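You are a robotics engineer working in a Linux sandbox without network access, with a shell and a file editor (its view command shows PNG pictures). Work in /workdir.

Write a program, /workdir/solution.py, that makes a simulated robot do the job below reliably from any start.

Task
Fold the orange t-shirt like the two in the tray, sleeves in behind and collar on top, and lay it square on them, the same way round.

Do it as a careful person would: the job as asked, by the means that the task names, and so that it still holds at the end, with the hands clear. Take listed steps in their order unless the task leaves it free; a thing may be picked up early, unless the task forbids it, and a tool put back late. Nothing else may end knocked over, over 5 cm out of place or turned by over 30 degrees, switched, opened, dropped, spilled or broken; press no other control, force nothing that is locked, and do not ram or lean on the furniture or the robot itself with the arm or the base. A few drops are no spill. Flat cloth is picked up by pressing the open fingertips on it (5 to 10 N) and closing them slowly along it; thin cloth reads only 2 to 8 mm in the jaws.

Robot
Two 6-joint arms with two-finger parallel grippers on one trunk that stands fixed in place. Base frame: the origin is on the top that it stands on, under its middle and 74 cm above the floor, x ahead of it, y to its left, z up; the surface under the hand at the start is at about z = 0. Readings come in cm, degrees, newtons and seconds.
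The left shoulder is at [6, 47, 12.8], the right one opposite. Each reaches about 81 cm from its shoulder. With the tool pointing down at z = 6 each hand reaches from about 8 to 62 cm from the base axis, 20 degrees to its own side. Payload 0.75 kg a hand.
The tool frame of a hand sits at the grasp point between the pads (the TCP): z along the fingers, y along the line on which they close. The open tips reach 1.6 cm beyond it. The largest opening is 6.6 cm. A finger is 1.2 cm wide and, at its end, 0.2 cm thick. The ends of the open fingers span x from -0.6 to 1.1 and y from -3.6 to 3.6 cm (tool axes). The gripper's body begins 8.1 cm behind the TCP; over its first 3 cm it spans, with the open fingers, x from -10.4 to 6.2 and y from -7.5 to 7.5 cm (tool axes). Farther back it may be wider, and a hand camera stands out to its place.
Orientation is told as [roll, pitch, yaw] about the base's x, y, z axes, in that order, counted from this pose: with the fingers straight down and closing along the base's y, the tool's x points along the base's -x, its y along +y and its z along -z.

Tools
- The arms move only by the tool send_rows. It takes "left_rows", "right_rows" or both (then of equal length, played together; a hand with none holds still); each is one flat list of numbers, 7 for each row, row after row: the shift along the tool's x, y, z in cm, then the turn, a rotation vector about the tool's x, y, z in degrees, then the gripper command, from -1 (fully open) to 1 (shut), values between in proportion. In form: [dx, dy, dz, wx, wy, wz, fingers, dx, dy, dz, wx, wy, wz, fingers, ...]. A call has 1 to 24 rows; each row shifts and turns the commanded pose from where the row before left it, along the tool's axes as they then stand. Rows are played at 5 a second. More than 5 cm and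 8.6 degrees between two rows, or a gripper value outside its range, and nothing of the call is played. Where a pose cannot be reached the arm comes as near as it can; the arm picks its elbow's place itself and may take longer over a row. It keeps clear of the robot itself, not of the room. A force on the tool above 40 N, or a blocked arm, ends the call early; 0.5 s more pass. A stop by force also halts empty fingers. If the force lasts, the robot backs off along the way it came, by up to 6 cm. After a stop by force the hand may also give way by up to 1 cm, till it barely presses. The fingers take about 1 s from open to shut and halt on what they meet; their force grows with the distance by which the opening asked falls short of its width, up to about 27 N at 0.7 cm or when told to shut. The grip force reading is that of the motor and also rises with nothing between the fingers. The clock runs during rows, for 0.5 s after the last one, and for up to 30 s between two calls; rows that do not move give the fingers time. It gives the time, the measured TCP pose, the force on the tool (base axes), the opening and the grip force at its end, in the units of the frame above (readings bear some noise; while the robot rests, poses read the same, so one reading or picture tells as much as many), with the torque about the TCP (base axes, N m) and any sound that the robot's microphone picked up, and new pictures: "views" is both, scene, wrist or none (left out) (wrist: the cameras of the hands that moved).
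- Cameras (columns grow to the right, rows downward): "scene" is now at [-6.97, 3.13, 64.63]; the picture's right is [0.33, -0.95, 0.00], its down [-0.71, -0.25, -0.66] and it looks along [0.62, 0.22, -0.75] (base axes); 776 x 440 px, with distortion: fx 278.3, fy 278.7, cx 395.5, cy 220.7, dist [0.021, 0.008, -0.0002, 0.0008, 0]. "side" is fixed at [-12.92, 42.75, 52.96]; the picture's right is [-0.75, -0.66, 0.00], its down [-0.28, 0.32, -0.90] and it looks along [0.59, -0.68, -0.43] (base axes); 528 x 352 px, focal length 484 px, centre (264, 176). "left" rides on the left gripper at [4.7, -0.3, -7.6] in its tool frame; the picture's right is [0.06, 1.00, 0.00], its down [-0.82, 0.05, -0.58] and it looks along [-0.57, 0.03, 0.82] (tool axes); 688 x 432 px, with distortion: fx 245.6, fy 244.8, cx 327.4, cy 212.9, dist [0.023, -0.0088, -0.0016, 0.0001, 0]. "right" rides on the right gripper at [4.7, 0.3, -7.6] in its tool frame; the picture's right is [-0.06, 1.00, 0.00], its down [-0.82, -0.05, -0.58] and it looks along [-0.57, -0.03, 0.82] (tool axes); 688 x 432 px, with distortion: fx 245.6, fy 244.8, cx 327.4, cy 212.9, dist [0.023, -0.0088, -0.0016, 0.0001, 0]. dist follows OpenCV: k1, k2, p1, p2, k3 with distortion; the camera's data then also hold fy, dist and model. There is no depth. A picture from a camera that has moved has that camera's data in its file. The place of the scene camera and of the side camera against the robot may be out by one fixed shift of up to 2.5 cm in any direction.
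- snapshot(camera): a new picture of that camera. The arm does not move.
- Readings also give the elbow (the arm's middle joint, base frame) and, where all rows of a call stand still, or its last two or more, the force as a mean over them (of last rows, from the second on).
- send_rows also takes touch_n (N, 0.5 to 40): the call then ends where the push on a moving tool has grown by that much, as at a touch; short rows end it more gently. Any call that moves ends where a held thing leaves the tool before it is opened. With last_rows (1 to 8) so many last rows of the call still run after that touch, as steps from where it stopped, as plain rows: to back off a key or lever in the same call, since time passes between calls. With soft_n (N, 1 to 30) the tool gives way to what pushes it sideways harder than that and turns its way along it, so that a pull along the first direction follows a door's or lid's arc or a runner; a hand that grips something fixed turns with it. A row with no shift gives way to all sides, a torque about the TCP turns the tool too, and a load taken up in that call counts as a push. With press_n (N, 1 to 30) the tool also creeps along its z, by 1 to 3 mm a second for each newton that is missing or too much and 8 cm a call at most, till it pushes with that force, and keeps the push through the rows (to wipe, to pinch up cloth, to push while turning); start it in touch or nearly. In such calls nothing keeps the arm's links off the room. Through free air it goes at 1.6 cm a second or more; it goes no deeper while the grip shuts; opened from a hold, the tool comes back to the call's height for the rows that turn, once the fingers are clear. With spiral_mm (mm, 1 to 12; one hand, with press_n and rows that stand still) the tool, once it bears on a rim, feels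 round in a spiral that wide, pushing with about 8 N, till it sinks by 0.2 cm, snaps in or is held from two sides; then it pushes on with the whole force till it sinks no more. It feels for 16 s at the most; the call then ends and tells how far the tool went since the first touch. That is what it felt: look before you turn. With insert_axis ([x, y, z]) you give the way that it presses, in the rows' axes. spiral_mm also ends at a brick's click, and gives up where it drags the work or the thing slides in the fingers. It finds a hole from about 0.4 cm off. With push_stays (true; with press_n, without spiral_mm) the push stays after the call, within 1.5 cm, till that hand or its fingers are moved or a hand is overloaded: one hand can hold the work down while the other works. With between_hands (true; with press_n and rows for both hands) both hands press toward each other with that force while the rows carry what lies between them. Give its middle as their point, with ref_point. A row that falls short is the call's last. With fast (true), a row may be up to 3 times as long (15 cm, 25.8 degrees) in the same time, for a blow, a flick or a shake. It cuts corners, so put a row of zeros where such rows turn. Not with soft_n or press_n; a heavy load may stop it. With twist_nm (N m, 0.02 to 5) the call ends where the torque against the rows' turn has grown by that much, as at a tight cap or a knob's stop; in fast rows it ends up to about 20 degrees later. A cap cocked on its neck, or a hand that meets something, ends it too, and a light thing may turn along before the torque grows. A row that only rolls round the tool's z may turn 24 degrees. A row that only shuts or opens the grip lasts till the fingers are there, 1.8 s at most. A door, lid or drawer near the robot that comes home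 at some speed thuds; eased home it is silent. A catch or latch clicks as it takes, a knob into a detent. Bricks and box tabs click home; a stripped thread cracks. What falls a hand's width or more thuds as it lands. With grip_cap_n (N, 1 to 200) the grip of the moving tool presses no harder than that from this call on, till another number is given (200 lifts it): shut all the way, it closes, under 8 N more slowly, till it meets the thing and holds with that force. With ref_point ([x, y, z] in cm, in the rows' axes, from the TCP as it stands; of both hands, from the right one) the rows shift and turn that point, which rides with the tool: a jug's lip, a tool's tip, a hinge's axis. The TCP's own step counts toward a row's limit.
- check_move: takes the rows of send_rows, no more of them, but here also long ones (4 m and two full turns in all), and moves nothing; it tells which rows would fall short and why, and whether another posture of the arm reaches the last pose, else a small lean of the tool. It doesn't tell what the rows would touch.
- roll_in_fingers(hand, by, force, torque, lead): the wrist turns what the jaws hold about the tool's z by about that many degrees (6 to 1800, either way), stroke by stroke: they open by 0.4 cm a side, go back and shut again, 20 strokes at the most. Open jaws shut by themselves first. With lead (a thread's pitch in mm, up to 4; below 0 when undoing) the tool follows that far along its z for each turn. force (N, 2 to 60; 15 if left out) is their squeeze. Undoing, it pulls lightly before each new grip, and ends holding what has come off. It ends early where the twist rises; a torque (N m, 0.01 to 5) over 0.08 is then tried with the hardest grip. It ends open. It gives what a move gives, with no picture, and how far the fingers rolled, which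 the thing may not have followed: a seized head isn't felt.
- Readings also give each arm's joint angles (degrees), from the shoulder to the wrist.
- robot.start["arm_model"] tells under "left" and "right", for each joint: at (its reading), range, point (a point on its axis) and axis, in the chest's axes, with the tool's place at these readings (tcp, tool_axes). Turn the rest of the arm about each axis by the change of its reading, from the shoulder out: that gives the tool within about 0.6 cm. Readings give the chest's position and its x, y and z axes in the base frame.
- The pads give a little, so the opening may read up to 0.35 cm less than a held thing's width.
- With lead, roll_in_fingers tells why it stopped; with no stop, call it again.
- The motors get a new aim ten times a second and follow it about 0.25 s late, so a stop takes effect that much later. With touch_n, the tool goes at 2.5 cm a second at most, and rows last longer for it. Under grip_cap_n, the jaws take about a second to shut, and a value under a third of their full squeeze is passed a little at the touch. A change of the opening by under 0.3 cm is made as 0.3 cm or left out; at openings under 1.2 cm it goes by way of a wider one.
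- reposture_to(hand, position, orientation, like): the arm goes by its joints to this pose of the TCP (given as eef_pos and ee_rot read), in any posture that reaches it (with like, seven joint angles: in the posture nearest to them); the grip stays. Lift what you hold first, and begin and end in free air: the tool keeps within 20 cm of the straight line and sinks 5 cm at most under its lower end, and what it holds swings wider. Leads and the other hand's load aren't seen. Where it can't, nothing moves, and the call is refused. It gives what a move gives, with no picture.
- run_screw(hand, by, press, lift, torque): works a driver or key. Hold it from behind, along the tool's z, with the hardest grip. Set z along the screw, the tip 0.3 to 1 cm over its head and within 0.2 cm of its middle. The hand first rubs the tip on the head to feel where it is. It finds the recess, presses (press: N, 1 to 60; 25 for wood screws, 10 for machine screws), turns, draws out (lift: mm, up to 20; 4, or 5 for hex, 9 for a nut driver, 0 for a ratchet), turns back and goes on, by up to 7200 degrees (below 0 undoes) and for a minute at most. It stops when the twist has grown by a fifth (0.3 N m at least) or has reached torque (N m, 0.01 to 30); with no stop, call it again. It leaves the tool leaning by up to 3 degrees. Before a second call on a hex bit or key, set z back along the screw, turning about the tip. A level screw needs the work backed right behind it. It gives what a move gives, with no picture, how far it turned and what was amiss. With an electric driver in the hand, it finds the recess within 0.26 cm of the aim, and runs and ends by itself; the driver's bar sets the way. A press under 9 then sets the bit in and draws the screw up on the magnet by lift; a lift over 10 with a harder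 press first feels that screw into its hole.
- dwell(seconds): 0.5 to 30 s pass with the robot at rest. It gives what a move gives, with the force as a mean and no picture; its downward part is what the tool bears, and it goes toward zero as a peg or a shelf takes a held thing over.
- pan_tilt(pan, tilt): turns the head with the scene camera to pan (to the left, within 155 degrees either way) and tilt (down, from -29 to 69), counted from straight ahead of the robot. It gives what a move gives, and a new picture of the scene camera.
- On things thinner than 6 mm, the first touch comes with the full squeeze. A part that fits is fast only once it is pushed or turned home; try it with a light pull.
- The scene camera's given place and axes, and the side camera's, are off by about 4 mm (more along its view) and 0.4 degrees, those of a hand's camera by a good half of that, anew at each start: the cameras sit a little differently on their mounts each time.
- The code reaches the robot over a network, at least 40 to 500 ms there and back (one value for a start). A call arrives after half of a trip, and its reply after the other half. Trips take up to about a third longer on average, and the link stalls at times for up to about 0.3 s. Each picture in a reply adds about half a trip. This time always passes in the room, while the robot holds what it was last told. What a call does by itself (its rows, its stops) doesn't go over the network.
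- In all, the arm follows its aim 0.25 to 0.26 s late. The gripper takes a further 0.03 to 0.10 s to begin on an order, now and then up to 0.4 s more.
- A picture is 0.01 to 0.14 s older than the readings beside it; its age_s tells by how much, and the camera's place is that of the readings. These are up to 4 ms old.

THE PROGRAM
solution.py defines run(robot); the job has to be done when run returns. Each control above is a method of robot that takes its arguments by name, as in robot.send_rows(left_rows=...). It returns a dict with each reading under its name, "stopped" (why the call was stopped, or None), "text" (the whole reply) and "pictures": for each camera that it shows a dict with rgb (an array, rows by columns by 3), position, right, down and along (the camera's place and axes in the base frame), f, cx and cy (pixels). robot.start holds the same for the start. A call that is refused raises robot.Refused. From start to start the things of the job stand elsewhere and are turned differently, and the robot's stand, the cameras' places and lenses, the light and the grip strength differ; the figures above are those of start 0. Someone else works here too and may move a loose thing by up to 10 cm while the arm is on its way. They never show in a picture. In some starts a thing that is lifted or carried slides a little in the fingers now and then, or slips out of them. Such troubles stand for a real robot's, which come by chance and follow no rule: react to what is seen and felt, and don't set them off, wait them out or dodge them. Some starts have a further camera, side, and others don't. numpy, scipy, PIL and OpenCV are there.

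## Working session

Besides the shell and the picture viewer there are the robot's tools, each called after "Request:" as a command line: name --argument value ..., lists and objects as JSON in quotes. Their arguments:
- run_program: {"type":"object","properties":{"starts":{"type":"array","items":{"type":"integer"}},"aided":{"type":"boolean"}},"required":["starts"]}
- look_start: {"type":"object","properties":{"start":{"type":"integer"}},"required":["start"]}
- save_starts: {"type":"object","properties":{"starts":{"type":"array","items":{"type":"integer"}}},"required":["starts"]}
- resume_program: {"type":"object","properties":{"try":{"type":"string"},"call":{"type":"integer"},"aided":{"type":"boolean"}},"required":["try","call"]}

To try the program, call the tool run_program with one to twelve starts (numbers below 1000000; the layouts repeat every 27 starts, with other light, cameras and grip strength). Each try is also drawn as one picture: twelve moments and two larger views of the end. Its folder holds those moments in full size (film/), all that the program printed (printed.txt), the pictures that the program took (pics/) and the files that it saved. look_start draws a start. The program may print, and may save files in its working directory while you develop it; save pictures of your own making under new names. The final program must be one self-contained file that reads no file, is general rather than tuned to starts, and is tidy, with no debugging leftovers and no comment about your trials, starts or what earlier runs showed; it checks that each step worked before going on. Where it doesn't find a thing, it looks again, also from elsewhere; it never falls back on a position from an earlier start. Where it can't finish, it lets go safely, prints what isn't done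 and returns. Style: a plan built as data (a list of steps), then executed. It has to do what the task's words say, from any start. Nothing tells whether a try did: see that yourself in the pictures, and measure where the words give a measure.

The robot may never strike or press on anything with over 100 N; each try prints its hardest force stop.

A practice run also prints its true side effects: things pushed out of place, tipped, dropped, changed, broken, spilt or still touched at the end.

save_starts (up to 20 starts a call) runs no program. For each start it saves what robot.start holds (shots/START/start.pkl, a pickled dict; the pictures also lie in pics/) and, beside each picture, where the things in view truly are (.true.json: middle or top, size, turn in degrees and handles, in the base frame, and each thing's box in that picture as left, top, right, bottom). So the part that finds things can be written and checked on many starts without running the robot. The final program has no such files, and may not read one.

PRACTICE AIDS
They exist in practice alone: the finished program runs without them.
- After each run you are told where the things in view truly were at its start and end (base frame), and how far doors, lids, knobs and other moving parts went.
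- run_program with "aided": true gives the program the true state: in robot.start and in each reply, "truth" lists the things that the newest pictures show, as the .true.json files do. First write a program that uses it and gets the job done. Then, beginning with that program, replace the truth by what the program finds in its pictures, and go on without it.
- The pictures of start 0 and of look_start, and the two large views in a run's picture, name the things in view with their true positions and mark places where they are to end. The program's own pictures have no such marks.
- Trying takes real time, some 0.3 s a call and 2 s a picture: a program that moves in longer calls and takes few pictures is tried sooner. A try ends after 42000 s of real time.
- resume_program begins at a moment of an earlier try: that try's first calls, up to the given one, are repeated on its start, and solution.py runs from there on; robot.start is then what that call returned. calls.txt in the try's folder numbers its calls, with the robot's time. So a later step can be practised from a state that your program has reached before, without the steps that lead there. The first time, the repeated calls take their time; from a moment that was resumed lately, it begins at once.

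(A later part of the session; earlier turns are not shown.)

View /workdir/runs/032_start61/film.png

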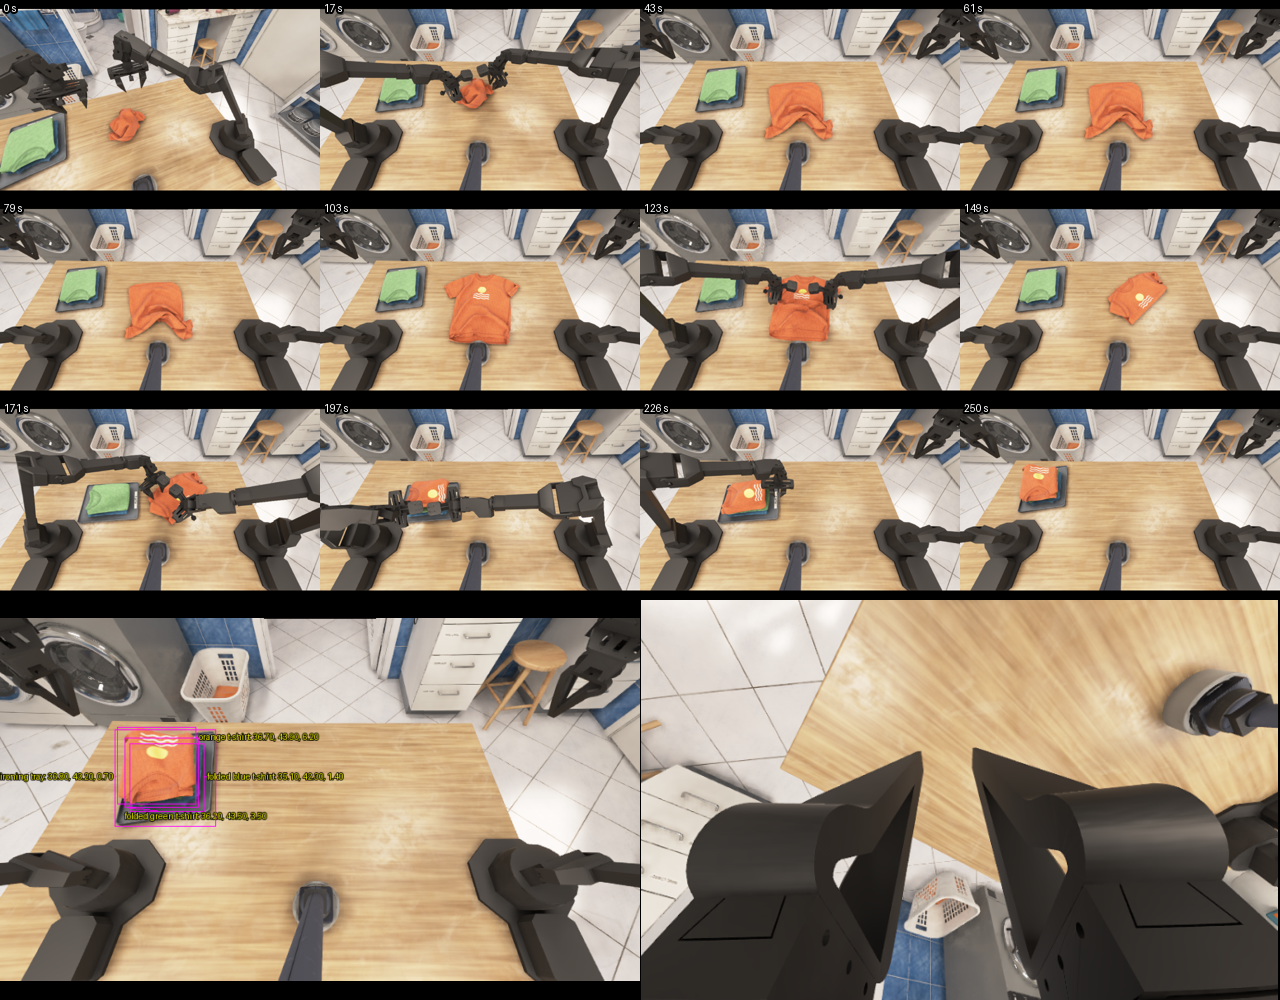

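```bash
cd /workdir && wc -l src/*.py && cat src/a_base.py src/b_view.py src/c_arms.py
```

```text
   91 src/a_base.py
  132 src/b_view.py
  213 src/c_arms.py
   65 src/d_scene.py
  183 src/e_cloth.py
  178 src/f_paths.py
  376 src/g_job.py
 1238 total
"""Fold the orange t-shirt and lay it on the folded shirts in the tray.

Lengths are in cm and angles in degrees, in the robot's base frame. A shirt's own
frame has its origin between the collar's peaks, v down toward the hem and u across.
"""
from collections import namedtuple
from itertools import combinations

import cv2
import numpy as np
from scipy import ndimage
from scipy.optimize import least_squares, minimize
from scipy.spatial.transform import Rotation


class Setback(Exception):
    """A step did not work out; the state has to be looked at anew."""


# ---------------------------------------------------------------- plane geometry

def way(angle):
    """The unit vector(s) with this heading."""
    return np.stack([np.cos(np.radians(angle)), np.sin(np.radians(angle))], -1)


def heading(vector):
    vector = np.asarray(vector)
    return np.degrees(np.arctan2(vector[..., 1], vector[..., 0]))


def wrap(angle, about=0):
    return (angle - about + 180) % 360 - 180 + about


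def norm(vector):
    return np.sqrt(dot(vector, vector))


def dot(a, b):
    return np.einsum("...i,...i", a, b)


def unit(vector):
    return vector / np.maximum(norm(vector), 1e-9)[..., None]


def at(frame, ahead, aside=0.0):
    """The point so far ahead and to the left in the frame(s) (x, y, heading)."""
    frame = np.asarray(frame, float)
    return (frame[..., :2] + np.asarray(ahead)[..., None] * way(frame[..., 2])
            + np.asarray(aside)[..., None] * way(frame[..., 2] + 90))


def placed(frame, points):
    """All of these local points, for each of the frames."""
    points = np.asarray(points, float)
    return at(np.asarray(frame, float)[..., None, :], points[:, 0], points[:, 1])


def local(frame, points):
    offset = np.asarray(points) - frame[..., :2]
    return np.stack([dot(offset, way(frame[..., 2])), dot(offset, way(frame[..., 2] + 90))], -1)


def grid(*axes):
    """Every combination of the values on these axes, one to a row."""
    return np.stack(np.meshgrid(*axes, indexing="ij"), -1).reshape(-1, len(axes)).astype(float)


def border(polygon, spacing, closed=True):
    """Points along a counter-clockwise polygon, and the outward normals there."""
    polygon = np.asarray(polygon, float)
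    points, normals = [], []
    for a, b in zip(polygon if closed else polygon[:-1], np.roll(polygon, -1, 0)):
        count = int(np.ceil(norm(b - a) / spacing))
        points += list(np.linspace(a, b, count, endpoint=False))
        normals += [way(heading(b - a) - 90)] * count
    return np.array(points), np.array(normals)


def covering(polygon, spacing):
    """Points all over a polygon that is nearly convex."""
    middle = np.mean(polygon, 0)
    return np.vstack([border(middle + share * (polygon - middle), spacing)[0] for share in (1, 0.65, 0.25)])


def box(back, front, half_width):
    return [(back, -half_width), (front, -half_width), (front, half_width), (back, half_width)]


# ---------------------------------------------------------------- pictures

CELL = 0.25
MAP_ORIGIN = np.array([-25.0, -72.0])
MAP = np.stack(np.meshgrid(np.arange(400), np.arange(576), indexing="ij"), -1) * CELL + MAP_ORIGIN


def project(picture, points, error):
    """Where points show in a picture whose camera is off its given place by this error (shift, turn)."""
    rays = np.asarray(points, float) - picture["position"] - error[:3]
    rays = rays @ Rotation.from_rotvec(error[3:], degrees=True).as_matrix()
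    depth = np.maximum(rays @ np.asarray(picture["along"]), 1e-3)
    x, y = rays @ np.asarray(picture["right"]) / depth, rays @ np.asarray(picture["down"]) / depth
    k1, k2, p1, p2, k3 = picture.get("dist", np.zeros(5))
    r2 = x * x + y * y
    radial = 1 + r2 * (k1 + r2 * (k2 + r2 * k3))
    column = x * radial + 2 * p1 * x * y + p2 * (r2 + 2 * x * x)
    row = y * radial + p1 * (r2 + 2 * y * y) + 2 * p2 * x * y
    return np.stack([picture["cx"] + picture["f"] * column,
                     picture["cy"] + picture.get("fy", picture["f"]) * row], -1)


def from_above(picture, error, height):
    """The picture redrawn on the map, true to scale for what lies at this height."""
    pixels = project(picture, np.dstack([MAP, np.full(MAP.shape[:2], height)]), error).astype(np.float32)
    return cv2.remap(np.asarray(picture["rgb"], np.float32), pixels[..., 0], pixels[..., 1], cv2.INTER_LINEAR)


def sample(field, points):
    cells = np.moveaxis((np.asarray(points) - MAP_ORIGIN) / CELL, -1, 0)
    values = ndimage.map_coordinates(np.asarray(field, np.float32), cells.reshape(2, -1), order=1)
    return values.reshape(cells.shape[1:])


def blur(field, sigma):
    return cv2.GaussianBlur(np.asarray(field, np.float32), (0, 0), sigma / CELL)


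def morph(mask, operation, radius):
    size = 2 * int(round(radius / CELL)) + 1
    disc = cv2.getStructuringElement(cv2.MORPH_ELLIPSE, (size, size))
    return cv2.morphologyEx(mask.astype(np.uint8), operation, disc) > 0


def depth_in(mask):
    """How far each cell lies inside the mask; below zero outside of it."""
    inside, outside = (cv2.distanceTransform(m.astype(np.uint8), cv2.DIST_L2, 5) for m in (mask, ~mask))
    return (np.minimum(inside, 999) - np.minimum(outside, 999)) * CELL


def area(mask):
    return mask.sum() * CELL ** 2


def largest(mask, within=True):
    """The connected part of the mask that has most cells within the other mask."""
    labels, count = ndimage.label(mask)
    sizes = np.bincount(labels[mask & within], minlength=count + 1)
    return mask & (labels == sizes.argmax())


def hull(mask):
    filled = np.zeros(mask.shape, np.uint8)
    if mask.any():
        cv2.fillConvexPoly(filled, cv2.convexHull(cv2.findNonZero(mask.astype(np.uint8))), 1)
    return filled > 0


def channels(image):
    return np.moveaxis(blur(image, 0.2), -1, 0)


def warm_mask(image):
    red, green, blue = channels(image)
    return (red > 45) & (red - blue > 0.13 * red) & (green > 0.85 * blue) & (green < 1.04 * red)


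def green_mask(image):
    red, green, blue = channels(image)
    return morph((green > 1.02 * red) & (green > 1.12 * blue) & (green > 50), cv2.MORPH_OPEN, 0.5)


class Palette:
    """Tells orange cloth from the wooden top in the light of this room.

    Strong light pales the cloth to the colour of the wood, but for a given level of
    green it stays the redder of the two, so the wood's red is learnt level by level.
    """

    def __init__(self, image):
        red, green, _ = channels(image)
        warm = warm_mask(image) & (norm(MAP - (15, 0)) < 55)
        vivid = np.median(green[warm] / red[warm]) - 0.2
        cloth = hull(largest(morph(warm & (green < vivid * red), cv2.MORPH_CLOSE, 2)))
        wood = warm & ~morph(cloth, cv2.MORPH_DILATE, 2.5)
        bins = (green[wood] // 4).astype(int)
        levels = np.flatnonzero(np.bincount(bins, minlength=1) > 60)
        levels = levels[levels > 22]
        self.greens = np.r_[0, levels * 4 + 2, 256]
        self.reds = np.r_[0, [np.percentile(red[wood][bins == level], 45) for level in levels], 256]

    def orange_mask(self, image):
        red, green, blue = channels(image)
        wood_red = np.interp(green, self.greens, self.reds)
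        excess, brightest = red - wood_red, min(np.percentile(red, 99.8) + 10, 255)
        redness = excess / np.maximum(np.minimum(0.54 * wood_red, 0.8 * (brightest - wood_red)), 6)
        tinted = warm_mask(image) & ((red > 1.25 * blue) | (excess > 7))
        orange = morph(tinted & (redness > 0.5), cv2.MORPH_OPEN, 0.3)
        sure = morph(orange & ((redness > 0.9) | (excess > 14)), cv2.MORPH_OPEN, 0.75)
        orange &= morph(sure, cv2.MORPH_DILATE, 1.5)
        return orange | morph(orange, cv2.MORPH_CLOSE, 5) & (red > 249)


def refine(score, guess):
    """The frame near the guess with the highest score, and that score."""
    simplex = guess + np.vstack([np.zeros(3), np.diag([0.5, 0.5, 3.0])])
    best = minimize(lambda frame: -score(frame), guess, method="Nelder-Mead",
                    options={"initial_simplex": simplex, "xatol": 0.03, "fatol": 1e-3})
    return best.x, -best.fun


def fit_outline(field, polygon, guesses):
    """The frame in which the polygon best borders a region of high values, and how well it does."""
    points, normals = border(polygon, 0.8)

    def contrast(frames, distance=0.6):
        inner, outer = (sample(field, placed(frames, points + side * distance * normals)) for side in (-1, 1))
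        return (inner - outer).mean(-1)

    return refine(contrast, guesses[np.argmax(contrast(guesses) + contrast(guesses, 1.2))])


# ---------------------------------------------------------------- arms
# A hand's key is (x, y, z, yaw, lean, tilt, give in yaw, in lean, in tilt): where its
# fingertips are, how it should stand, and how readily each angle yields to the arm's limits.
# The jaws close across the yaw; lean points the fingers along the yaw, tilt to its left.

HANDS = ("left", "right")
SHOULDERS = np.array([[6, 47, 12.8], [6, -47, 12.8]])
UPPER_ARM, FOREARM, WRIST_TO_TIP, TCP_TO_TIP, WIDEST = 30.6, 30.0, 21.6, 1.6, 6.6
HAND_BALLS = np.array([[0, 0, -2.5, 2.0], [0, 0, -6.5, 2.8], [0, 5.3, -10, 2.8], [0, -5.3, -10, 2.8],
                       [-8.7, 0, -13, 3.6], [2.5, 0, -11, 4.0], [0, 0, -16, 4.2], [0, 0, -21.6, 4.5]])
FREE, LOOSE, STEADY, CLOSE, LEVEL = (90, 35, 35), (25, 35, 35), (15, 25, 20), (8, 20, 12), (8, 20, 1.5)
PARKED = np.array([[26, 39, 33, -40, 0, 0, *FREE], [26, -39, 33, 40, 0, 0, *FREE]], float)


def key(xy, z, yaw, lean=0, tilt=0, give=STEADY):
    xy = np.asarray(xy, float)
    return np.stack(np.broadcast_arrays(xy[..., 0], xy[..., 1], z, yaw, lean, tilt, *give), -1)


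def alone(hand, hand_key):
    """Keys of both hands, the other one parked."""
    keys = np.stack([hand_key, hand_key], -2)
    keys[..., 1 - hand, :] = PARKED[1 - hand]
    return keys


def at_work(keys):
    """Which hands are not parked."""
    return norm((keys - PARKED)[..., :3]) > 4


def abreast(frame, ahead, z, span, lean=10, tilt=0, give=STEADY):
    """Keys of both hands on either side of the frame's axis; tilt points the fingers ahead."""
    yaw = np.asarray(frame)[..., 2]
    return np.stack([key(at(frame, ahead, side * np.asarray(span) / 2), z, yaw - side * 90, lean, side * tilt, give)
                     for side in (1, -1)], -2)


def tool_axes(angles):
    cy, cl, ct = np.moveaxis(np.cos(np.radians(angles)), -1, 0)
    sy, sl, st = np.moveaxis(np.sin(np.radians(angles)), -1, 0)
    columns = ((-cl, sl * st, -sl * ct), (0 * cl, ct, st), (sl, cl * st, -cl * ct))
    return [np.stack([cy * a - sy * b, sy * a + cy * b, c], -1) for a, b, c in columns]


def strain(tips, angles):
    """By how much each hand oversteps each of its limits (about cm; below zero where it does not)."""
    x, y, z = tool_axes(angles)
    wrist = tips - WRIST_TO_TIP * z - SHOULDERS
    stretch, radius, bearing = norm(wrist), norm(wrist[..., :2]), heading(wrist)
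    cosine = (UPPER_ARM ** 2 + stretch ** 2 - FOREARM ** 2) / (2 * UPPER_ARM * stretch)
    rise = np.arctan2(wrist[..., 2], radius) + np.arccos(np.clip(cosine, -1, 0.97))
    elbow = UPPER_ARM * np.concatenate([np.cos(rise)[..., None] * way(bearing), np.sin(rise)[..., None]], -1)
    forearm = unit(wrist - elbow)
    bend = np.degrees(np.arccos(np.clip(dot(forearm, z), -1, 1)))
    roll = wrap(np.degrees(np.arctan2(-dot(forearm, y), -dot(forearm, x))), angles[..., 0] - bearing)
    hinge = dot(np.cross(forearm, z)[..., :2], way(bearing + 90))

    balls = tips[..., None, :] + HAND_BALLS[:, :3] @ np.stack([x, y, z], -2)
    arm = (wrist + SHOULDERS)[..., None, :] - np.array([[7.0], [14.0]]) * forearm[..., None, :]
    balls, radii = np.concatenate([balls, arm], -2), np.r_[HAND_BALLS[:, 3], 4.5, 4.5]
    post = np.interp(balls[..., 2], (12, 22, 54, 62), (6.8, 4, 4, 8))
    left, right = balls[..., 0, :, :], balls[..., 1, :, :]
    apart = dot(left, left)[..., :, None] + dot(right, right)[..., None, :] - 2 * left @ np.swapaxes(right, -1, -2)
    meeting = (radii[:, None] + radii - np.sqrt(np.abs(apart))).max((-1, -2))
    return np.stack([stretch - 58, 15 - radius, (13 - np.degrees(rise)) / 3,
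                     (bend - 119) / 3, (16 - bend) / 3, -20 * (hinge + 0.2), (np.abs(roll) - 162) / 3,
                     (radii + post - norm(balls[..., :2])).max(-1),
                     (radii + np.minimum(tips[..., 2:], 6) - balls[..., 2])[..., 2:].max(-1),
                     np.stack([meeting, meeting], -1)], -1)


def postures(keys, rounds=9):
    """The feasible angles nearest to those of the keys, their cost, and the strain that is left."""
    tips, wanted, give = keys[..., :3], keys[..., 3:6], keys[..., 6:]

    def residuals(angles):
        both = np.concatenate([(angles - wanted) / give, 4 * np.maximum(strain(tips, angles), 0)], -1)
        return both.reshape(*both.shape[:-2], -1)

    angles = wanted.copy()
    now = residuals(angles)
    trust = np.full(now.shape[:-1], 25.0)
    for _ in range(rounds):
        slopes = np.stack([(residuals(angles + nudge) - now) * 20 for nudge in np.eye(6).reshape(6, 2, 3) / 20], -2)
        step = -np.linalg.solve(slopes @ np.swapaxes(slopes, -1, -2), slopes @ now[..., None])[..., 0]
        length = np.minimum(norm(step), trust)
        trial = angles + (unit(step) * length[..., None]).reshape(angles.shape)
        then = residuals(trial)
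        better = dot(then, then) < dot(now, now)
        angles[better], now[better] = trial[better], then[better]
        trust = np.where(better, np.minimum(1.5 * trust, 25), 0.35 * length)
    return angles, dot(now, now), strain(tips, angles).max((-1, -2))


def effort(*path, between=1):
    """How awkward each of several paths is for the arms; infinite where it cannot be followed."""
    path = np.broadcast_arrays(*path)
    shares = np.arange(between + 1) / (between + 1)
    keys = [a + (b - a) * share for a, b in zip(path, path[1:]) for share in shares] + [path[-1]]
    keys = np.stack(keys)
    angles, cost, left_over = postures(keys)
    midway = strain((keys[1:] + keys[:-1])[..., :3] / 2, (angles[1:] + angles[:-1]) / 2).max((0, -1, -2), initial=0)
    return np.where((left_over.max(0) < 0.7) & (midway < 2), cost.sum(0) / (between + 1), np.inf)


def cheapest(options, bias, cost, batch=120):
    """The least bias + cost and the option that has it, trying those of low bias first."""
    order = np.argsort(bias)
    least, best = np.inf, options[order[0]]
    for start in range(0, min(len(order), 8 * batch), batch):
        some = order[start:start + batch]
        if bias[some[0]] > least or (np.isfinite(least) and start >= 2 * batch):
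            break
        total = bias[some] + cost(options[some])
        if total.min() < least:
            least, best = total.min(), options[some[total.argmin()]]
    return least, best


class Arms:
    """Moves both hands along keys and keeps track of what they were last told."""

    def __init__(self, robot):
        self.robot = robot
        self.reading = robot.start
        self.opening = self.read("gripper_width")
        self.keys = PARKED.copy()
        self.angles = self.keys[:, 3:6].copy()
        self.adopt_reading()

    def read(self, name):
        return np.array([self.reading[f"{hand}_{name}"] for hand in HANDS], float)

    def rotations(self):
        return Rotation.from_euler("xyz", self.read("ee_rot"), degrees=True).as_matrix() * (-1, 1, -1)

    def tips(self):
        return self.read("eef_pos") + TCP_TO_TIP * self.rotations()[..., 2]

    def holding(self):
        return (self.opening == 0) & (self.read("gripper_width") > 0.11)

    def adopt_reading(self):
        yaw, tilt, lean = Rotation.from_matrix(self.rotations() * (-1, 1, -1)).as_euler("ZXY", degrees=True).T
        self.angles = np.stack([wrap(yaw, self.angles[:, 0]), -lean, tilt], -1)
        self.keys = np.hstack([self.tips(), self.angles, [STEADY, STEADY]])
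        self.trim = np.zeros((2, 3))

    def lag(self):
        """What has to be added to the keys for the soft arms to arrive at them."""
        return np.clip(self.trim + self.keys[:, :3] - self.tips(), -2.5, 2.5)

    def move(self, *path, opening=None, trim=0.0, pace=4.6, pause=0, view=False):
        """Follows the keys, at so many cm a row, with the jaws set to the opening."""
        if opening is not None:
            self.opening = np.broadcast_to(opening, 2).astype(float)
        trim = np.broadcast_to(trim, (2, 3))
        poses = [np.hstack([self.keys[:, :3] + self.trim, self.angles])]
        for goal in path or [self.keys]:
            poses += self.leg(poses[-1], goal, trim, pace)
            self.keys, self.trim, self.angles = goal.copy(), trim.copy(), poses[-1][:, 3:]
        places, rotations = self.tool_poses(np.array(poses + poses[-1:] * pause))
        shifts = np.einsum("nhij,nhi->nhj", rotations[:-1], np.diff(places, axis=0))
        grips = np.broadcast_to(1 - 2 * self.opening / WIDEST, shifts.shape[:2]).clip(-1, 1)
        rows = np.dstack([shifts, self.turns(rotations), grips])
        parts, strained = np.array_split(rows, -(-len(rows) // 24)), False
        for part in parts:
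            orders = {f"{hand}_rows": part[:, i].ravel().tolist() for i, hand in enumerate(HANDS)}
            if view and part is parts[-1]:
                orders["views"] = "scene"
            self.reading = self.robot.send_rows(**orders)
            if self.reading["stopped"]:
                self.adopt_reading()
                raise Setback(self.reading["stopped"])
            strained |= "short by" in self.reading["text"]
        if strained:
            miss = norm(self.tips() - self.keys[:, :3]).max()
            self.adopt_reading()
            if miss > 3.5:
                raise Setback("a hand fell short of its place")

    def leg(self, pose, goal, trim, pace):
        """Poses from this one to the goal, each within one row's limits of the one before."""
        change = goal - self.keys
        if not change[:, 3:].any() and norm(change[:, :3]).max() < 1.5:
            fine = np.array([pose, np.hstack([goal[:, :3] + trim, pose[:, 3:]])])
        else:
            count = int(max(norm(change[:, :3]).max() / 3, np.abs(change[:, 3:6]).max() / 8)) + 2
            keys = np.linspace(self.keys, goal, count)
            angles = postures(keys, rounds=14)[0]
            angles[0] = pose[:, 3:]
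            angles[1:-1] = (angles[:-2] + 2 * angles[1:-1] + angles[2:]) / 4
            fine = np.dstack([keys[..., :3] + np.linspace(self.trim, trim, count), angles])
        fine = ndimage.zoom(fine, (6 - 5 / len(fine), 1, 1), order=1, mode="nearest")
        places, rotations = self.tool_poses(fine)
        rows = np.maximum(norm(np.diff(places, axis=0)) / pace, norm(self.turns(rotations)) / 8.2).max(-1)
        done = np.r_[0, np.cumsum(rows + 1e-6)]
        marks = np.linspace(0, done[-1], int(np.ceil(done[-1])) + 1)[1:]
        values = [np.interp(marks, done, value) for value in fine.reshape(len(fine), -1).T]
        return list(np.transpose(values).reshape(-1, 2, 6))

    @staticmethod
    def tool_poses(poses):
        rotations = np.stack(tool_axes(poses[..., 3:]), -1)
        return poses[..., :3] - TCP_TO_TIP * rotations[..., 2], rotations

    @staticmethod
    def turns(rotations):
        steps = np.swapaxes(rotations[:-1], -1, -2) @ rotations[1:]
        return Rotation.from_matrix(steps.reshape(-1, 3, 3)).as_rotvec(degrees=True).reshape(-1, 2, 3)
```

```bash
cd /workdir && cat src/d_scene.py src/e_cloth.py
```

```text
# ---------------------------------------------------------------- camera, table and tray
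# The frames of the pile and of the tray lie in their middles and head from the collar's end to the fold's.

PILE_LENGTH, PILE_WIDTH, PILE_TOP = 22.9, 18.9, 4.6
PILE_OUTLINE = [(-11.4, 5.4), (-10.3, 2), (-10.3, -2), (-11.4, -5.4), (-9.3, -9.3), (0, -9.3), (11.3, -8.4),
                (11.3, 8.4), (0, 9.3), (-9.3, 9.3)]
FOOT_OUTLINE = [(-2.7, 41.4), (1.7, 37.0), (10.2, 37.0), (16.5, 43.3), (16.5, 52)]
TRAY_OUTLINE = box(-15, 15, 11.75)


def find_camera_error(picture):
    """How far the head camera is off its given place, from where it sees the arms' feet."""
    light = from_above(picture, np.zeros(6), 0).max(-1)
    dark = blur(np.clip(2 - 2.8 * light / np.median(light[norm(MAP - (20, 0)) < 35]), 0, 1), 0.2)
    points, normals = border(FOOT_OUTLINE, 0.5, closed=False)
    shifts = grid(*[np.arange(-6, 6, 0.15)] * 2)
    places, pixels = [], []
    for mirror in ((1, 1), (1, -1)):
        inner, outer = (sample(dark, shifts[:, None] + (points + side * normals) * mirror) for side in (-0.4, 0.4))
        contrast = (inner - outer).mean(-1)
        if contrast.max() < 0.35:
            return None
        places.append(np.r_[points.mean(0) * mirror, 0])
        pixels.append(project(picture, places[-1] + np.r_[shifts[contrast.argmax()], 0], np.zeros(6)))
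    return least_squares(lambda error: np.r_[(project(picture, places, error) - pixels).ravel() / 0.4,
                                             error[:3] / 1.5, error[3:] / 0.3], np.zeros(6)).x


def find_pile(picture, error, headings=range(-180, 180, 3)):
    green = ndimage.binary_fill_holes(largest(green_mask(from_above(picture, error, PILE_TOP - 1))))
    if area(green) < 0.75 * PILE_LENGTH * PILE_WIDTH:
        return None
    guesses = np.r_[MAP[green].mean(0), 0] + grid((-0.5, 0, 0.5), (-0.5, 0, 0.5), headings)
    frame, quality = fit_outline(blur(green, 0.3), PILE_OUTLINE, guesses)
    return frame if quality > 0.45 else None


def find_tray(picture, error, guess, slack):
    """The tray's frame, within the slack (cm) of the guess: a grey rectangle on the wood."""
    red, _, blue = channels(from_above(picture, error, 1.2))
    grey = np.clip(1.3 - (red - blue) / (0.18 * red + 1), 0, 1) * np.clip((235 - blue) / 60, 0, 1)
    steps = np.arange(-slack, slack + 0.1, 0.8)
    frame, quality = fit_outline(blur(grey, 0.25), TRAY_OUTLINE, guess + grid(steps, steps, 4 * steps))
    return frame if quality > 0.25 else None


def find_table(picture, error, tray):
    """The table's top: the wide wooden region that the robot stands on."""
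    covered = (off_box(tray, MAP, 15, 11.75) < 1.5) | (off_robot(MAP) < 1.5)
    top = ndimage.binary_fill_holes(morph(warm_mask(from_above(picture, error, 0)) | covered, cv2.MORPH_OPEN, 1))
    return depth_in(hull(largest(depth_in(top) > 13, norm(MAP - (15, 0)) < 35))) > -13


def off_box(frames, points, half_length, half_width):
    """How far the points lie outside of a rectangle about the frame's origin."""
    beyond = np.abs(local(frames, points)) - (half_length, half_width)
    return norm(np.maximum(beyond, 0)) + np.minimum(beyond.max(-1), 0)


def off_robot(points):
    """How far points on the table are from the camera's post and the arms' feet."""
    feet = [norm(points - shoulder[:2] + (1, 0)) - 11 for shoulder in SHOULDERS]
    return np.minimum.reduce([norm(points) - 5.5] + feet)


# ---------------------------------------------------------------- the shirt

SHIRT_LENGTH, HEM_WIDTH = 43.0, 32.0
SUN_V, SUN_RADIUS, WAVES_V = 13.4, 2.5, 18.1
FOLD_V = 21.9
DEBUG = []


def find_print(image, mask):
    """The shirt's frame according to the sun and waves on its chest, or None if they don't show whole."""
    red, green, blue = channels(image)
    pale = (2 * green + blue) / (3 * red + 1)
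    ring = way(np.arange(0, 360, 20))

    def rim(middles, width):
        inner, outer = (sample(pale, middles[:, None] + (SUN_RADIUS + side * width) * ring) for side in (-1, 1))
        return inner - outer

    middles = MAP[(depth_in(hull(mask)) > 0) & (depth_in(green > 0.86 * red) > 1.3)]
    roundness = np.percentile(rim(middles, 1.1), 15, axis=-1)
    if roundness.max(initial=0) < 0.13:
        return None
    middles = middles[norm(middles - middles[roundness.argmax()]) < 1.5]
    frames = np.r_[middles[rim(middles, 0.5).mean(-1).argmax()], 0] + grid([0], [0], range(0, 360, 4))
    spots = placed(frames, grid(np.arange(-1, 1.1, 0.25) + WAVES_V - SUN_V, np.arange(-3.5, 3.6, 0.5)))
    ripple = pale - blur(pale, 0.4)
    strength = sample(blur(np.abs(ripple), 0.4), spots) / roundness.max()
    best = np.sqrt(strength).mean(-1).argmax()
    if np.percentile(strength[best], 20) < 0.03:
        return None
    along_x, along_y = (sample(slope, spots[best]) for slope in np.gradient(ripple))
    down = wrap(np.angle(np.sum((along_x + 1j * along_y) ** 2), deg=True), 2 * frames[best, 2]) / 2
    return np.r_[frames[best, :2] - SUN_V * way(down), down]


def near(points, others):
    return norm(points[:, None] - np.reshape(others, (-1, 2))).min(-1, initial=np.inf) < 7


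class Cloth:
    """The orange shirt as it is seen from above."""

    def __init__(self, image, mask):
        self.frame = find_print(image, mask)
        if self.frame is not None:
            mask = mask | (off_box(np.r_[at(self.frame, 15.5), self.frame[2]], MAP, 4.5, 4.5) < 0.5)
        self.mask = largest(blur(ndimage.binary_fill_holes(mask), 0.35) > 0.5)
        self.cells = MAP[self.mask]
        self.middle = self.cells.mean(0)
        self.area = area(self.mask)
        self.edge = self.trace()

    def trace(self):
        """The outline, counter-clockwise, as a point every half centimetre."""
        loops = cv2.findContours(self.mask.astype(np.uint8), cv2.RETR_EXTERNAL, cv2.CHAIN_APPROX_NONE)[0]
        loop = max(loops, key=len)[:, 0, ::-1] * CELL + MAP_ORIGIN
        loop = ndimage.gaussian_filter1d(loop, 1.5, axis=0, mode="wrap")
        run = np.r_[0, np.cumsum(norm(np.diff(loop, axis=0)))]
        return np.stack([np.interp(np.arange(0, run[-1], 0.5), run, values) for values in loop.T], -1)

    def corners(self):
        """Where along the outline it has corners, and the angles inside them."""
        before, after = (np.roll(self.edge, shift, 0) - self.edge for shift in (8, -8))
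        angles = (heading(before) - heading(after)) % 360
        places = np.flatnonzero((angles == ndimage.minimum_filter1d(angles, 11, mode="wrap")) & (angles < 140))
        return places, angles[places]

    def inside(self, point, radius=3.8):
        """The middle of the cloth that lies within this radius of a point of its edge."""
        return self.cells[norm(self.cells - point) < radius].mean(0)

    def corner_pairs(self, held):
        """Pairs of corners to hang the shirt from, each with a penalty.

        Sharp corners far apart along one side serve best, and better than those that were last held.
        """
        places, angles = self.corners()
        points = self.edge[places]
        stale = near(points, held)
        for pair in map(list, combinations(range(len(points)), 2)):
            gap = points[pair[1]] - points[pair[0]]
            share = np.mean(local(np.r_[points[pair[0]], heading(gap)], self.cells)[:, 1] > 0)
            penalty = (angles[pair].sum() / 20 + (0, 3, 30)[stale[pair].sum()] + 12 * min(share, 1 - share)
                       + max(28 - norm(gap * (0.8, 1)), 0))
            yield penalty, points[pair]

    def hem(self, held):
        """The two ends of the hem, a straight edge between two parallel sides; None if it doesn't lie open."""
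        places = self.corners()[0]
        best, least = None, 5.5
        for first, last in grid(places, places).astype(int):
            stretch = np.roll(self.edge, -first, 0)[:(last - first) % len(self.edge) + 1]
            ends = stretch[[0, -1]]
            width, inward = norm(ends[1] - ends[0]), np.r_[ends.mean(0), heading(ends[1] - ends[0]) + 90]
            if not 23 < width < 35 or (self.frame is not None and local(self.frame, inward[:2])[0] < 31):
                continue
            bow = np.abs(local(inward, stretch)[:, 0] + 0.7).mean()
            starts = grid((4, 8, 12, 15), [0])
            widths = np.r_[width, self.extent(inward, starts, 90) + self.extent(inward, starts, -90)]
            fault = (bow / 1.1) ** 2 + np.mean(((widths + 1 - HEM_WIDTH) / 2.8) ** 2)
            if self.frame is not None:
                fault /= 1.5
            elif self.area < 1200:
                fault += (1, 3, 7)[near(ends, held).sum()]
            if fault < least:
                best, least = ends, fault
        return best

    def extent(self, frame, starts, direction, convex=False):
        """How far the cloth goes on from each of these local points in a local direction."""
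        steps = np.arange(0, 45, CELL)
        rays = placed(frame, starts)[:, None] + steps[:, None] * way(frame[2] + direction)
        return steps[(sample(hull(self.mask) if convex else self.mask, rays) < 0.5).argmax(-1)]

    def flat(self, tolerance):
        """The shirt's frame if it lies front up with its outline true within the tolerance, else None."""
        if self.frame is None:
            return None
        frame, levels = self.frame, np.arange(24, 35)
        for _ in range(3):
            left, right = (self.extent(frame, grid(levels, [0]), side) for side in (90, -90))
            slope, offset = np.polyfit(levels - SUN_V, (left - right) / 2, 1)
            frame = self.turned(frame[2] - self.frame[2] + np.degrees(np.clip(slope, -0.3, 0.3)))
        sleeves = [self.extent(frame, grid([9, 12, 15], [0]), side).max() for side in (90, -90)]
        length = 20 + self.extent(frame, grid([20], [-11, 11]), 0).min()
        flaws = (HEM_WIDTH - 0.5 - (left + right).min(), (left + right).max() - HEM_WIDTH - 2, abs(offset) / 2,
                 (SHIRT_LENGTH - 1.5 - length) / 2, (20 - min(sleeves)) / 2, self.yoke_flaw(frame) / 2)
        DEBUG[:] = flaws
        return frame if max(flaws) < tolerance else None

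    def halved(self):
        """The shirt's frame and length if it lies front up with its lower half behind, else None."""
        if self.frame is None:
            return None
        body = self.cells[np.abs(local(self.frame, self.cells)[:, 1]) < 12]
        turns = np.arange(-25, 25.1, 0.5)
        frame = self.turned(turns[np.ptp(body @ way(self.frame[2] + turns).T, axis=0).argmin()])
        top, length = np.percentile(local(frame, body)[:, 0], (0, 100))
        sides = [self.extent(frame, grid([8, 13, 18], [0]), side, convex=True).min() for side in (90, -90)]
        square = abs(length - FOLD_V - 0.7) < 1.7 and abs(top) < 3 and min(sides) > 11.5
        return (frame, length) if square and self.yoke_flaw(frame) < 2 else None

    def overhang(self, pile):
        """How far the cloth passes the pile's left and right side, its fold and its collar, each at two places."""
        sides = [self.extent(pile, grid((-6, 8), [0]), side, convex=True) - (9.6, 9.2) for side in (90, -90)]
        ends = [self.extent(pile, grid([0], (5, -5)), end, convex=True) - edge for end, edge in ((0, 11.3), (180, 11.9))]
        return np.array(sides + ends)

    def covers(self, pile, tolerance):
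        """Whether the shirt lies folded square on the pile, collar up and the same way round."""
        return (self.frame is not None and abs(wrap(self.frame[2] - pile[2])) < 20
                and abs(local(pile, at(self.frame, SUN_V))[1]) < tolerance + 1
                and np.abs(self.overhang(pile)).max() < tolerance)

    def yoke_flaw(self, frame):
        """By how much the collar and the shoulders fall short of their outline."""
        across = np.arange(-10, 10.1)
        top = np.interp(np.abs(across), (0, 5.6, 14.8), (1.2, 0.5, 4))
        return (10 - self.extent(frame, grid([10], across), 180) - top).max() - 1

    def turned(self, angle):
        """The print's frame, turned about the print."""
        frame = np.r_[at(self.frame, SUN_V), self.frame[2] + angle]
        return np.r_[at(frame, -SUN_V), frame[2]]


def find_cloth(picture, error, palette, table):
    image = from_above(picture, error, 0.7)
    mask = largest(ndimage.binary_fill_holes(palette.orange_mask(image)), table)
    return Cloth(image, mask) if area(mask & table) > 80 else None


def find_packet(picture, error, palette, tray):
    """The shirt where it lies on the pile; all that looks warm in front of the tray belongs to it."""
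    height, camera = PILE_TOP + 1.7, np.asarray(picture["position"])
    image = from_above(picture, error, height)
    behind = camera[:2] + (MAP - camera[:2]) * camera[2] / (camera[2] - height)
    in_front = off_box(tray, behind, 15, 11.75) < -1
    mask = palette.orange_mask(image) | morph(warm_mask(image) & ~green_mask(image) & in_front, cv2.MORPH_OPEN, 0.5)
    mask = largest(ndimage.binary_fill_holes(mask), in_front)
    return Cloth(image, mask) if area(mask) > 80 else None
```

```bash
cd /workdir && cat src/f_paths.py
```

```text
# ---------------------------------------------------------------- paths of the hands
# Each function gives the keys of one movement, for one frame or for many at once. A pair's frame
# lies between the two hands, and its side is 1 or -1 as the cloth is to lie ahead of them or behind.

HEM_SPAN, FOLD_SPAN, SIDE_SPAN = 27.5, 26.5, 15.0
SIDE_U, SHOULDER_GRIP_V = 9.3, 5.5


def raised(keys, height):
    """These keys so much higher, except for a hand that is parked."""
    keys = keys.copy()
    keys[..., 2] += height * at_work(keys)
    return keys


def outward(hand, points):
    return heading(points - SHOULDERS[hand, :2])


def pair_frame(left, right):
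    return np.r_[(left + right) / 2, wrap(heading(left - right) - 90)]


def crosswise(frame, ahead, collar):
    """The frame of a pair of hands that stand along a shirt; collar is 1 with the left hand at that end, else -1."""
    return np.concatenate([at(frame, ahead), wrap(frame[..., 2:3] + 90 * collar)], -1)


def trailing(hand, frame):
    """One hand hangs the shirt up and lays it along the frame's axis."""
    stops = ((at(frame, -22), 53, 45), (at(frame, -24), 46, 35), (at(frame, 23), 1.5, 0))
    return [alone(hand, key(point, z, outward(hand, point), lean, give=FREE)) for point, z, lean in stops]


def spreading(frame, side, length, span):
    """Both hands hang the shirt up by two corners and draw it out over this length."""
    start = length - np.where(side > 0, 10, 4)
    return [abreast(frame, side * ahead, z, span, 10, side * tilt, give) for ahead, z, tilt, give in
            ((start, 50, 0, LOOSE), (length, 41, 0, LOOSE), (4, 4, 10, STEADY), (0, 1.2, 20, STEADY))]


def halving(frame, side, span):
    """Both hands hang the shirt up by the line of its fold and lay it down, the collar to that side."""
    return [abreast(frame, side * ahead, z, span, 10, side * tilt) for ahead, z, tilt in
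            ((24, 26, 0), (22, 21, 0), (0, 1.8, 35))]


def zigzag(frame, side, span, outward_by=0, turn=0):
    """Both hands lay the far side on the pile, turn back over it and end with the held side tucked under.

    The far side can be laid farther outward, and turned about the middle of its fold.
    """
    keys = []
    for ahead, z, tilt, share in ((-6.5, 32, 0, 1), (11.1, 17, 0, 0.8), (2.2, 9.5, 18, 0.35), (-6.5, 2.5, 35, 0)):
        fold = np.concatenate([at(frame, side * (PILE_WIDTH / 2 + share * outward_by)), frame[..., 2:] + share * turn], -1)
        keys.append(abreast(fold, side * (ahead - PILE_WIDTH / 2), PILE_TOP + z, span, 22, side * tilt, CLOSE))
    return keys


def patting(frame, ahead):
    """Both hands press one side of the folded shirt down and rise again."""
    return [abreast(frame, ahead, PILE_TOP + z, 17, 22, 0, CLOSE) for z in (8, 0.9, 0.8, 8)]


def tray_route(start, goal, delay):
    """Frames of the tray on its way; with a delay above 1 it turns late, below 1 early."""
    turn = wrap(goal[..., 2:3] - start[2])
    return [np.concatenate([start[:2] + share * (goal[..., :2] - start[:2]),
                            start[2] + turn * share ** np.asarray(delay)[..., None]], -1)
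            for share in np.linspace(0, 1, 6)]


def hauling(hand, route, rim, flip):
    """One hand leads the tray by the middle of the rim that faces this way."""
    reach, yaw = np.where(rim % 180 == 0, 14.85, 11.6), route[0][..., 2] + rim + 90 * flip
    yaw = wrap(yaw, outward(hand, route[0][..., :2])) - route[0][..., 2]
    return [alone(hand, key(frame[..., :2] + reach[..., None] * way(frame[..., 2] + rim), 0.3,
                            frame[..., 2] + yaw, 0, 10 * flip, (2, 8, 5))) for frame in route]


# ---------------------------------------------------------------- choosing places

FLAT_SPOTS = covering([(-2, -15), (22, -15), (30, -22), (40, -14), (40, 14), (30, 22), (22, 15), (-2, 15)], 6)
HALVED_SPOTS = covering([(-2, -15), (11, -23), (22, -14), (22, 14), (11, 23), (-2, 15)], 5)
TRAILED_SPOTS = covering(box(-26, 26, 9), 6)
TRAY_RIM = border(TRAY_OUTLINE, 4)[0]
WORK_SPOT = np.array([30.0, 0.0])


def crowding(room, frames, spots, mirror=(1, 1), margin=2.0):
    """A penalty for each frame in which these spots come too near the edge of the free room."""
    points = spots * np.stack(np.broadcast_arrays(*mirror), -1)[..., None, :]
    free = sample(room, at(frames[..., None, :3], points[..., 0], points[..., 1]))
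    return (np.maximum(margin - free, 0) ** 2).sum(-1)


def best_of(candidates, what):
    """The cheapest of several (cost, choice) pairs."""
    cost, choice = min(candidates, key=lambda candidate: candidate[0])
    if not np.isfinite(cost):
        raise Setback(f"the arms have no way to {what}")
    return choice


def reach_pair(points):
    """The frame in which the two hands best reach these two points on the table."""
    frames = np.array([pair_frame(*points), pair_frame(*points[::-1])])
    span = norm(points[0] - points[1])
    return cheapest(frames, (frames[:, 2] / 45) ** 2, lambda some: effort(abreast(some, 0, 0, span, 10, 0, LEVEL)))


def place_trail(room, hand):
    options = grid(range(14, 48, 4), range(-28, 29, 4), range(-180, 180, 15))
    bias = (crowding(room, options, TRAILED_SPOTS) + (norm(options[:, :2] - WORK_SPOT) / 8) ** 2
            + 8 * way(options[:, 2])[:, 0] ** 2)
    return cheapest(options, bias, lambda some: effort(*trailing(hand, some)))


def place_spread(room, sides, span):
    options = grid(range(6, 60, 2), range(-28, 29, 4), range(-75, 76, 15), sides, (42, 46, 50))
    options = options[norm(at(options, 20 * options[:, 3]) - WORK_SPOT) < 22]
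    side, length = options[:, 3:].T
    swept = grid((0.6, 0.8, 1), range(-15, 16, 5))
    hanging = at(options[:, None], (side * length)[:, None] * swept[:, 0], swept[:, 1])
    bias = (crowding(room, options, FLAT_SPOTS, (side, max(span / 34, 1)), 1.0) + 2.5 * (50 - length)
            + 2 * crowding(room, options, grid([0], (-span / 2, span / 2)), margin=4.5)
            + 2 * (np.maximum(3 - off_robot(hanging), 0) ** 2).sum(-1)
            + (at(options, 20 * side)[:, 1] / 7) ** 2 + (options[:, 2] / 35) ** 2 + 60 * (side < 0))

    def cost(some):
        regrip = effort(abreast(some, -some[:, 3], 0, span, 10, 0, LEVEL))
        return effort(*spreading(some, some[:, 3], some[:, 4], span)) + regrip.clip(0, 40)

    return cheapest(options, bias, cost)


def place_halved(room, side, collar, span):
    options = grid(range(10, 50, 3), range(-32, 33, 3), range(-90, 91, 15))
    shirts = np.c_[at(options, side * FOLD_V), options[:, 2] + 90 + 90 * side]
    options = np.c_[options, crosswise(shirts, SHOULDER_GRIP_V + SIDE_SPAN / 2, collar)]
    options = options[np.abs(options[:, 5]) < 70]
    bias = (crowding(room, options, HALVED_SPOTS, (side, 1), 3.0) + (norm(options[:, 3:5] - WORK_SPOT) / 8) ** 2
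            + (options[:, 2] / 60) ** 2 + (options[:, 5] / 40) ** 2)

    def cost(some):
        later = [effort(abreast(some[:, 3:], ahead, 0, SIDE_SPAN, 22, 0, LEVEL)) for ahead in (SIDE_U, -SIDE_U)]
        path = halving(some, side, span) + [abreast(some, -3 * side, 8, span, 10, 35 * side)]
        return effort(*path) + np.minimum(*later) + np.maximum(*later).clip(0, 30) / 3

    return cheapest(options, bias, cost)


def laying_effort(piles, collar):
    """How awkward it is to lay the shirt on piles that lie like these, from the better side and the worse."""
    efforts = [effort(*zigzag(crosswise(piles, 2.4, collar), side, SIDE_SPAN)) for side in (1, -1)]
    return np.minimum(*efforts) + np.maximum(*efforts).clip(0, 30) / 3


def place_tray(room, tray, collar):
    options = grid(range(22, 40, 3), range(-26, 27, 4), np.arange(-60, 61, 10) - 90 * collar)
    bias = (5 * crowding(room, options, TRAY_RIM) + (norm(options[:, :2] - tray[:2]) / 5) ** 2
            + (wrap(options[:, 2] - tray[2]) / 22) ** 2 + np.maximum(20 - np.abs(options[:, 1]), 0))
    return cheapest(options, bias, lambda some: laying_effort(some, collar), batch=40)


def choose_haul(room, hand, tray, pile, goal):
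    def route(some):
        return tray_route(tray, np.tile(goal, (len(some), 1)), some[:, 2])

    options = grid((0, 90, 180, 270), (1, -1), (0.4, 1, 2.5))
    pushed = np.maximum(-way(tray[2] + options[:, 0]) @ (goal - tray)[:2], 0)
    bias = sum(5 * crowding(room, frames, TRAY_RIM, margin=1.0) for frames in route(options)[1:-1])
    gap = off_box(pile, placed(tray, way(options[:, 0]) * (15, 11.75)), PILE_LENGTH / 2, PILE_WIDTH / 2)
    bias += np.abs(np.log(options[:, 2])) + pushed / 10 + 6 * (options[:, 0] == 180) + 12 * (3.5 - gap).clip(0, 2) ** 2
    cost, option = cheapest(options, bias, lambda some: effort(*hauling(hand, route(some), *some.T[:2]), between=0))
    return cost, hauling(hand, tray_route(tray, goal, option[2]), *option[:2])
```

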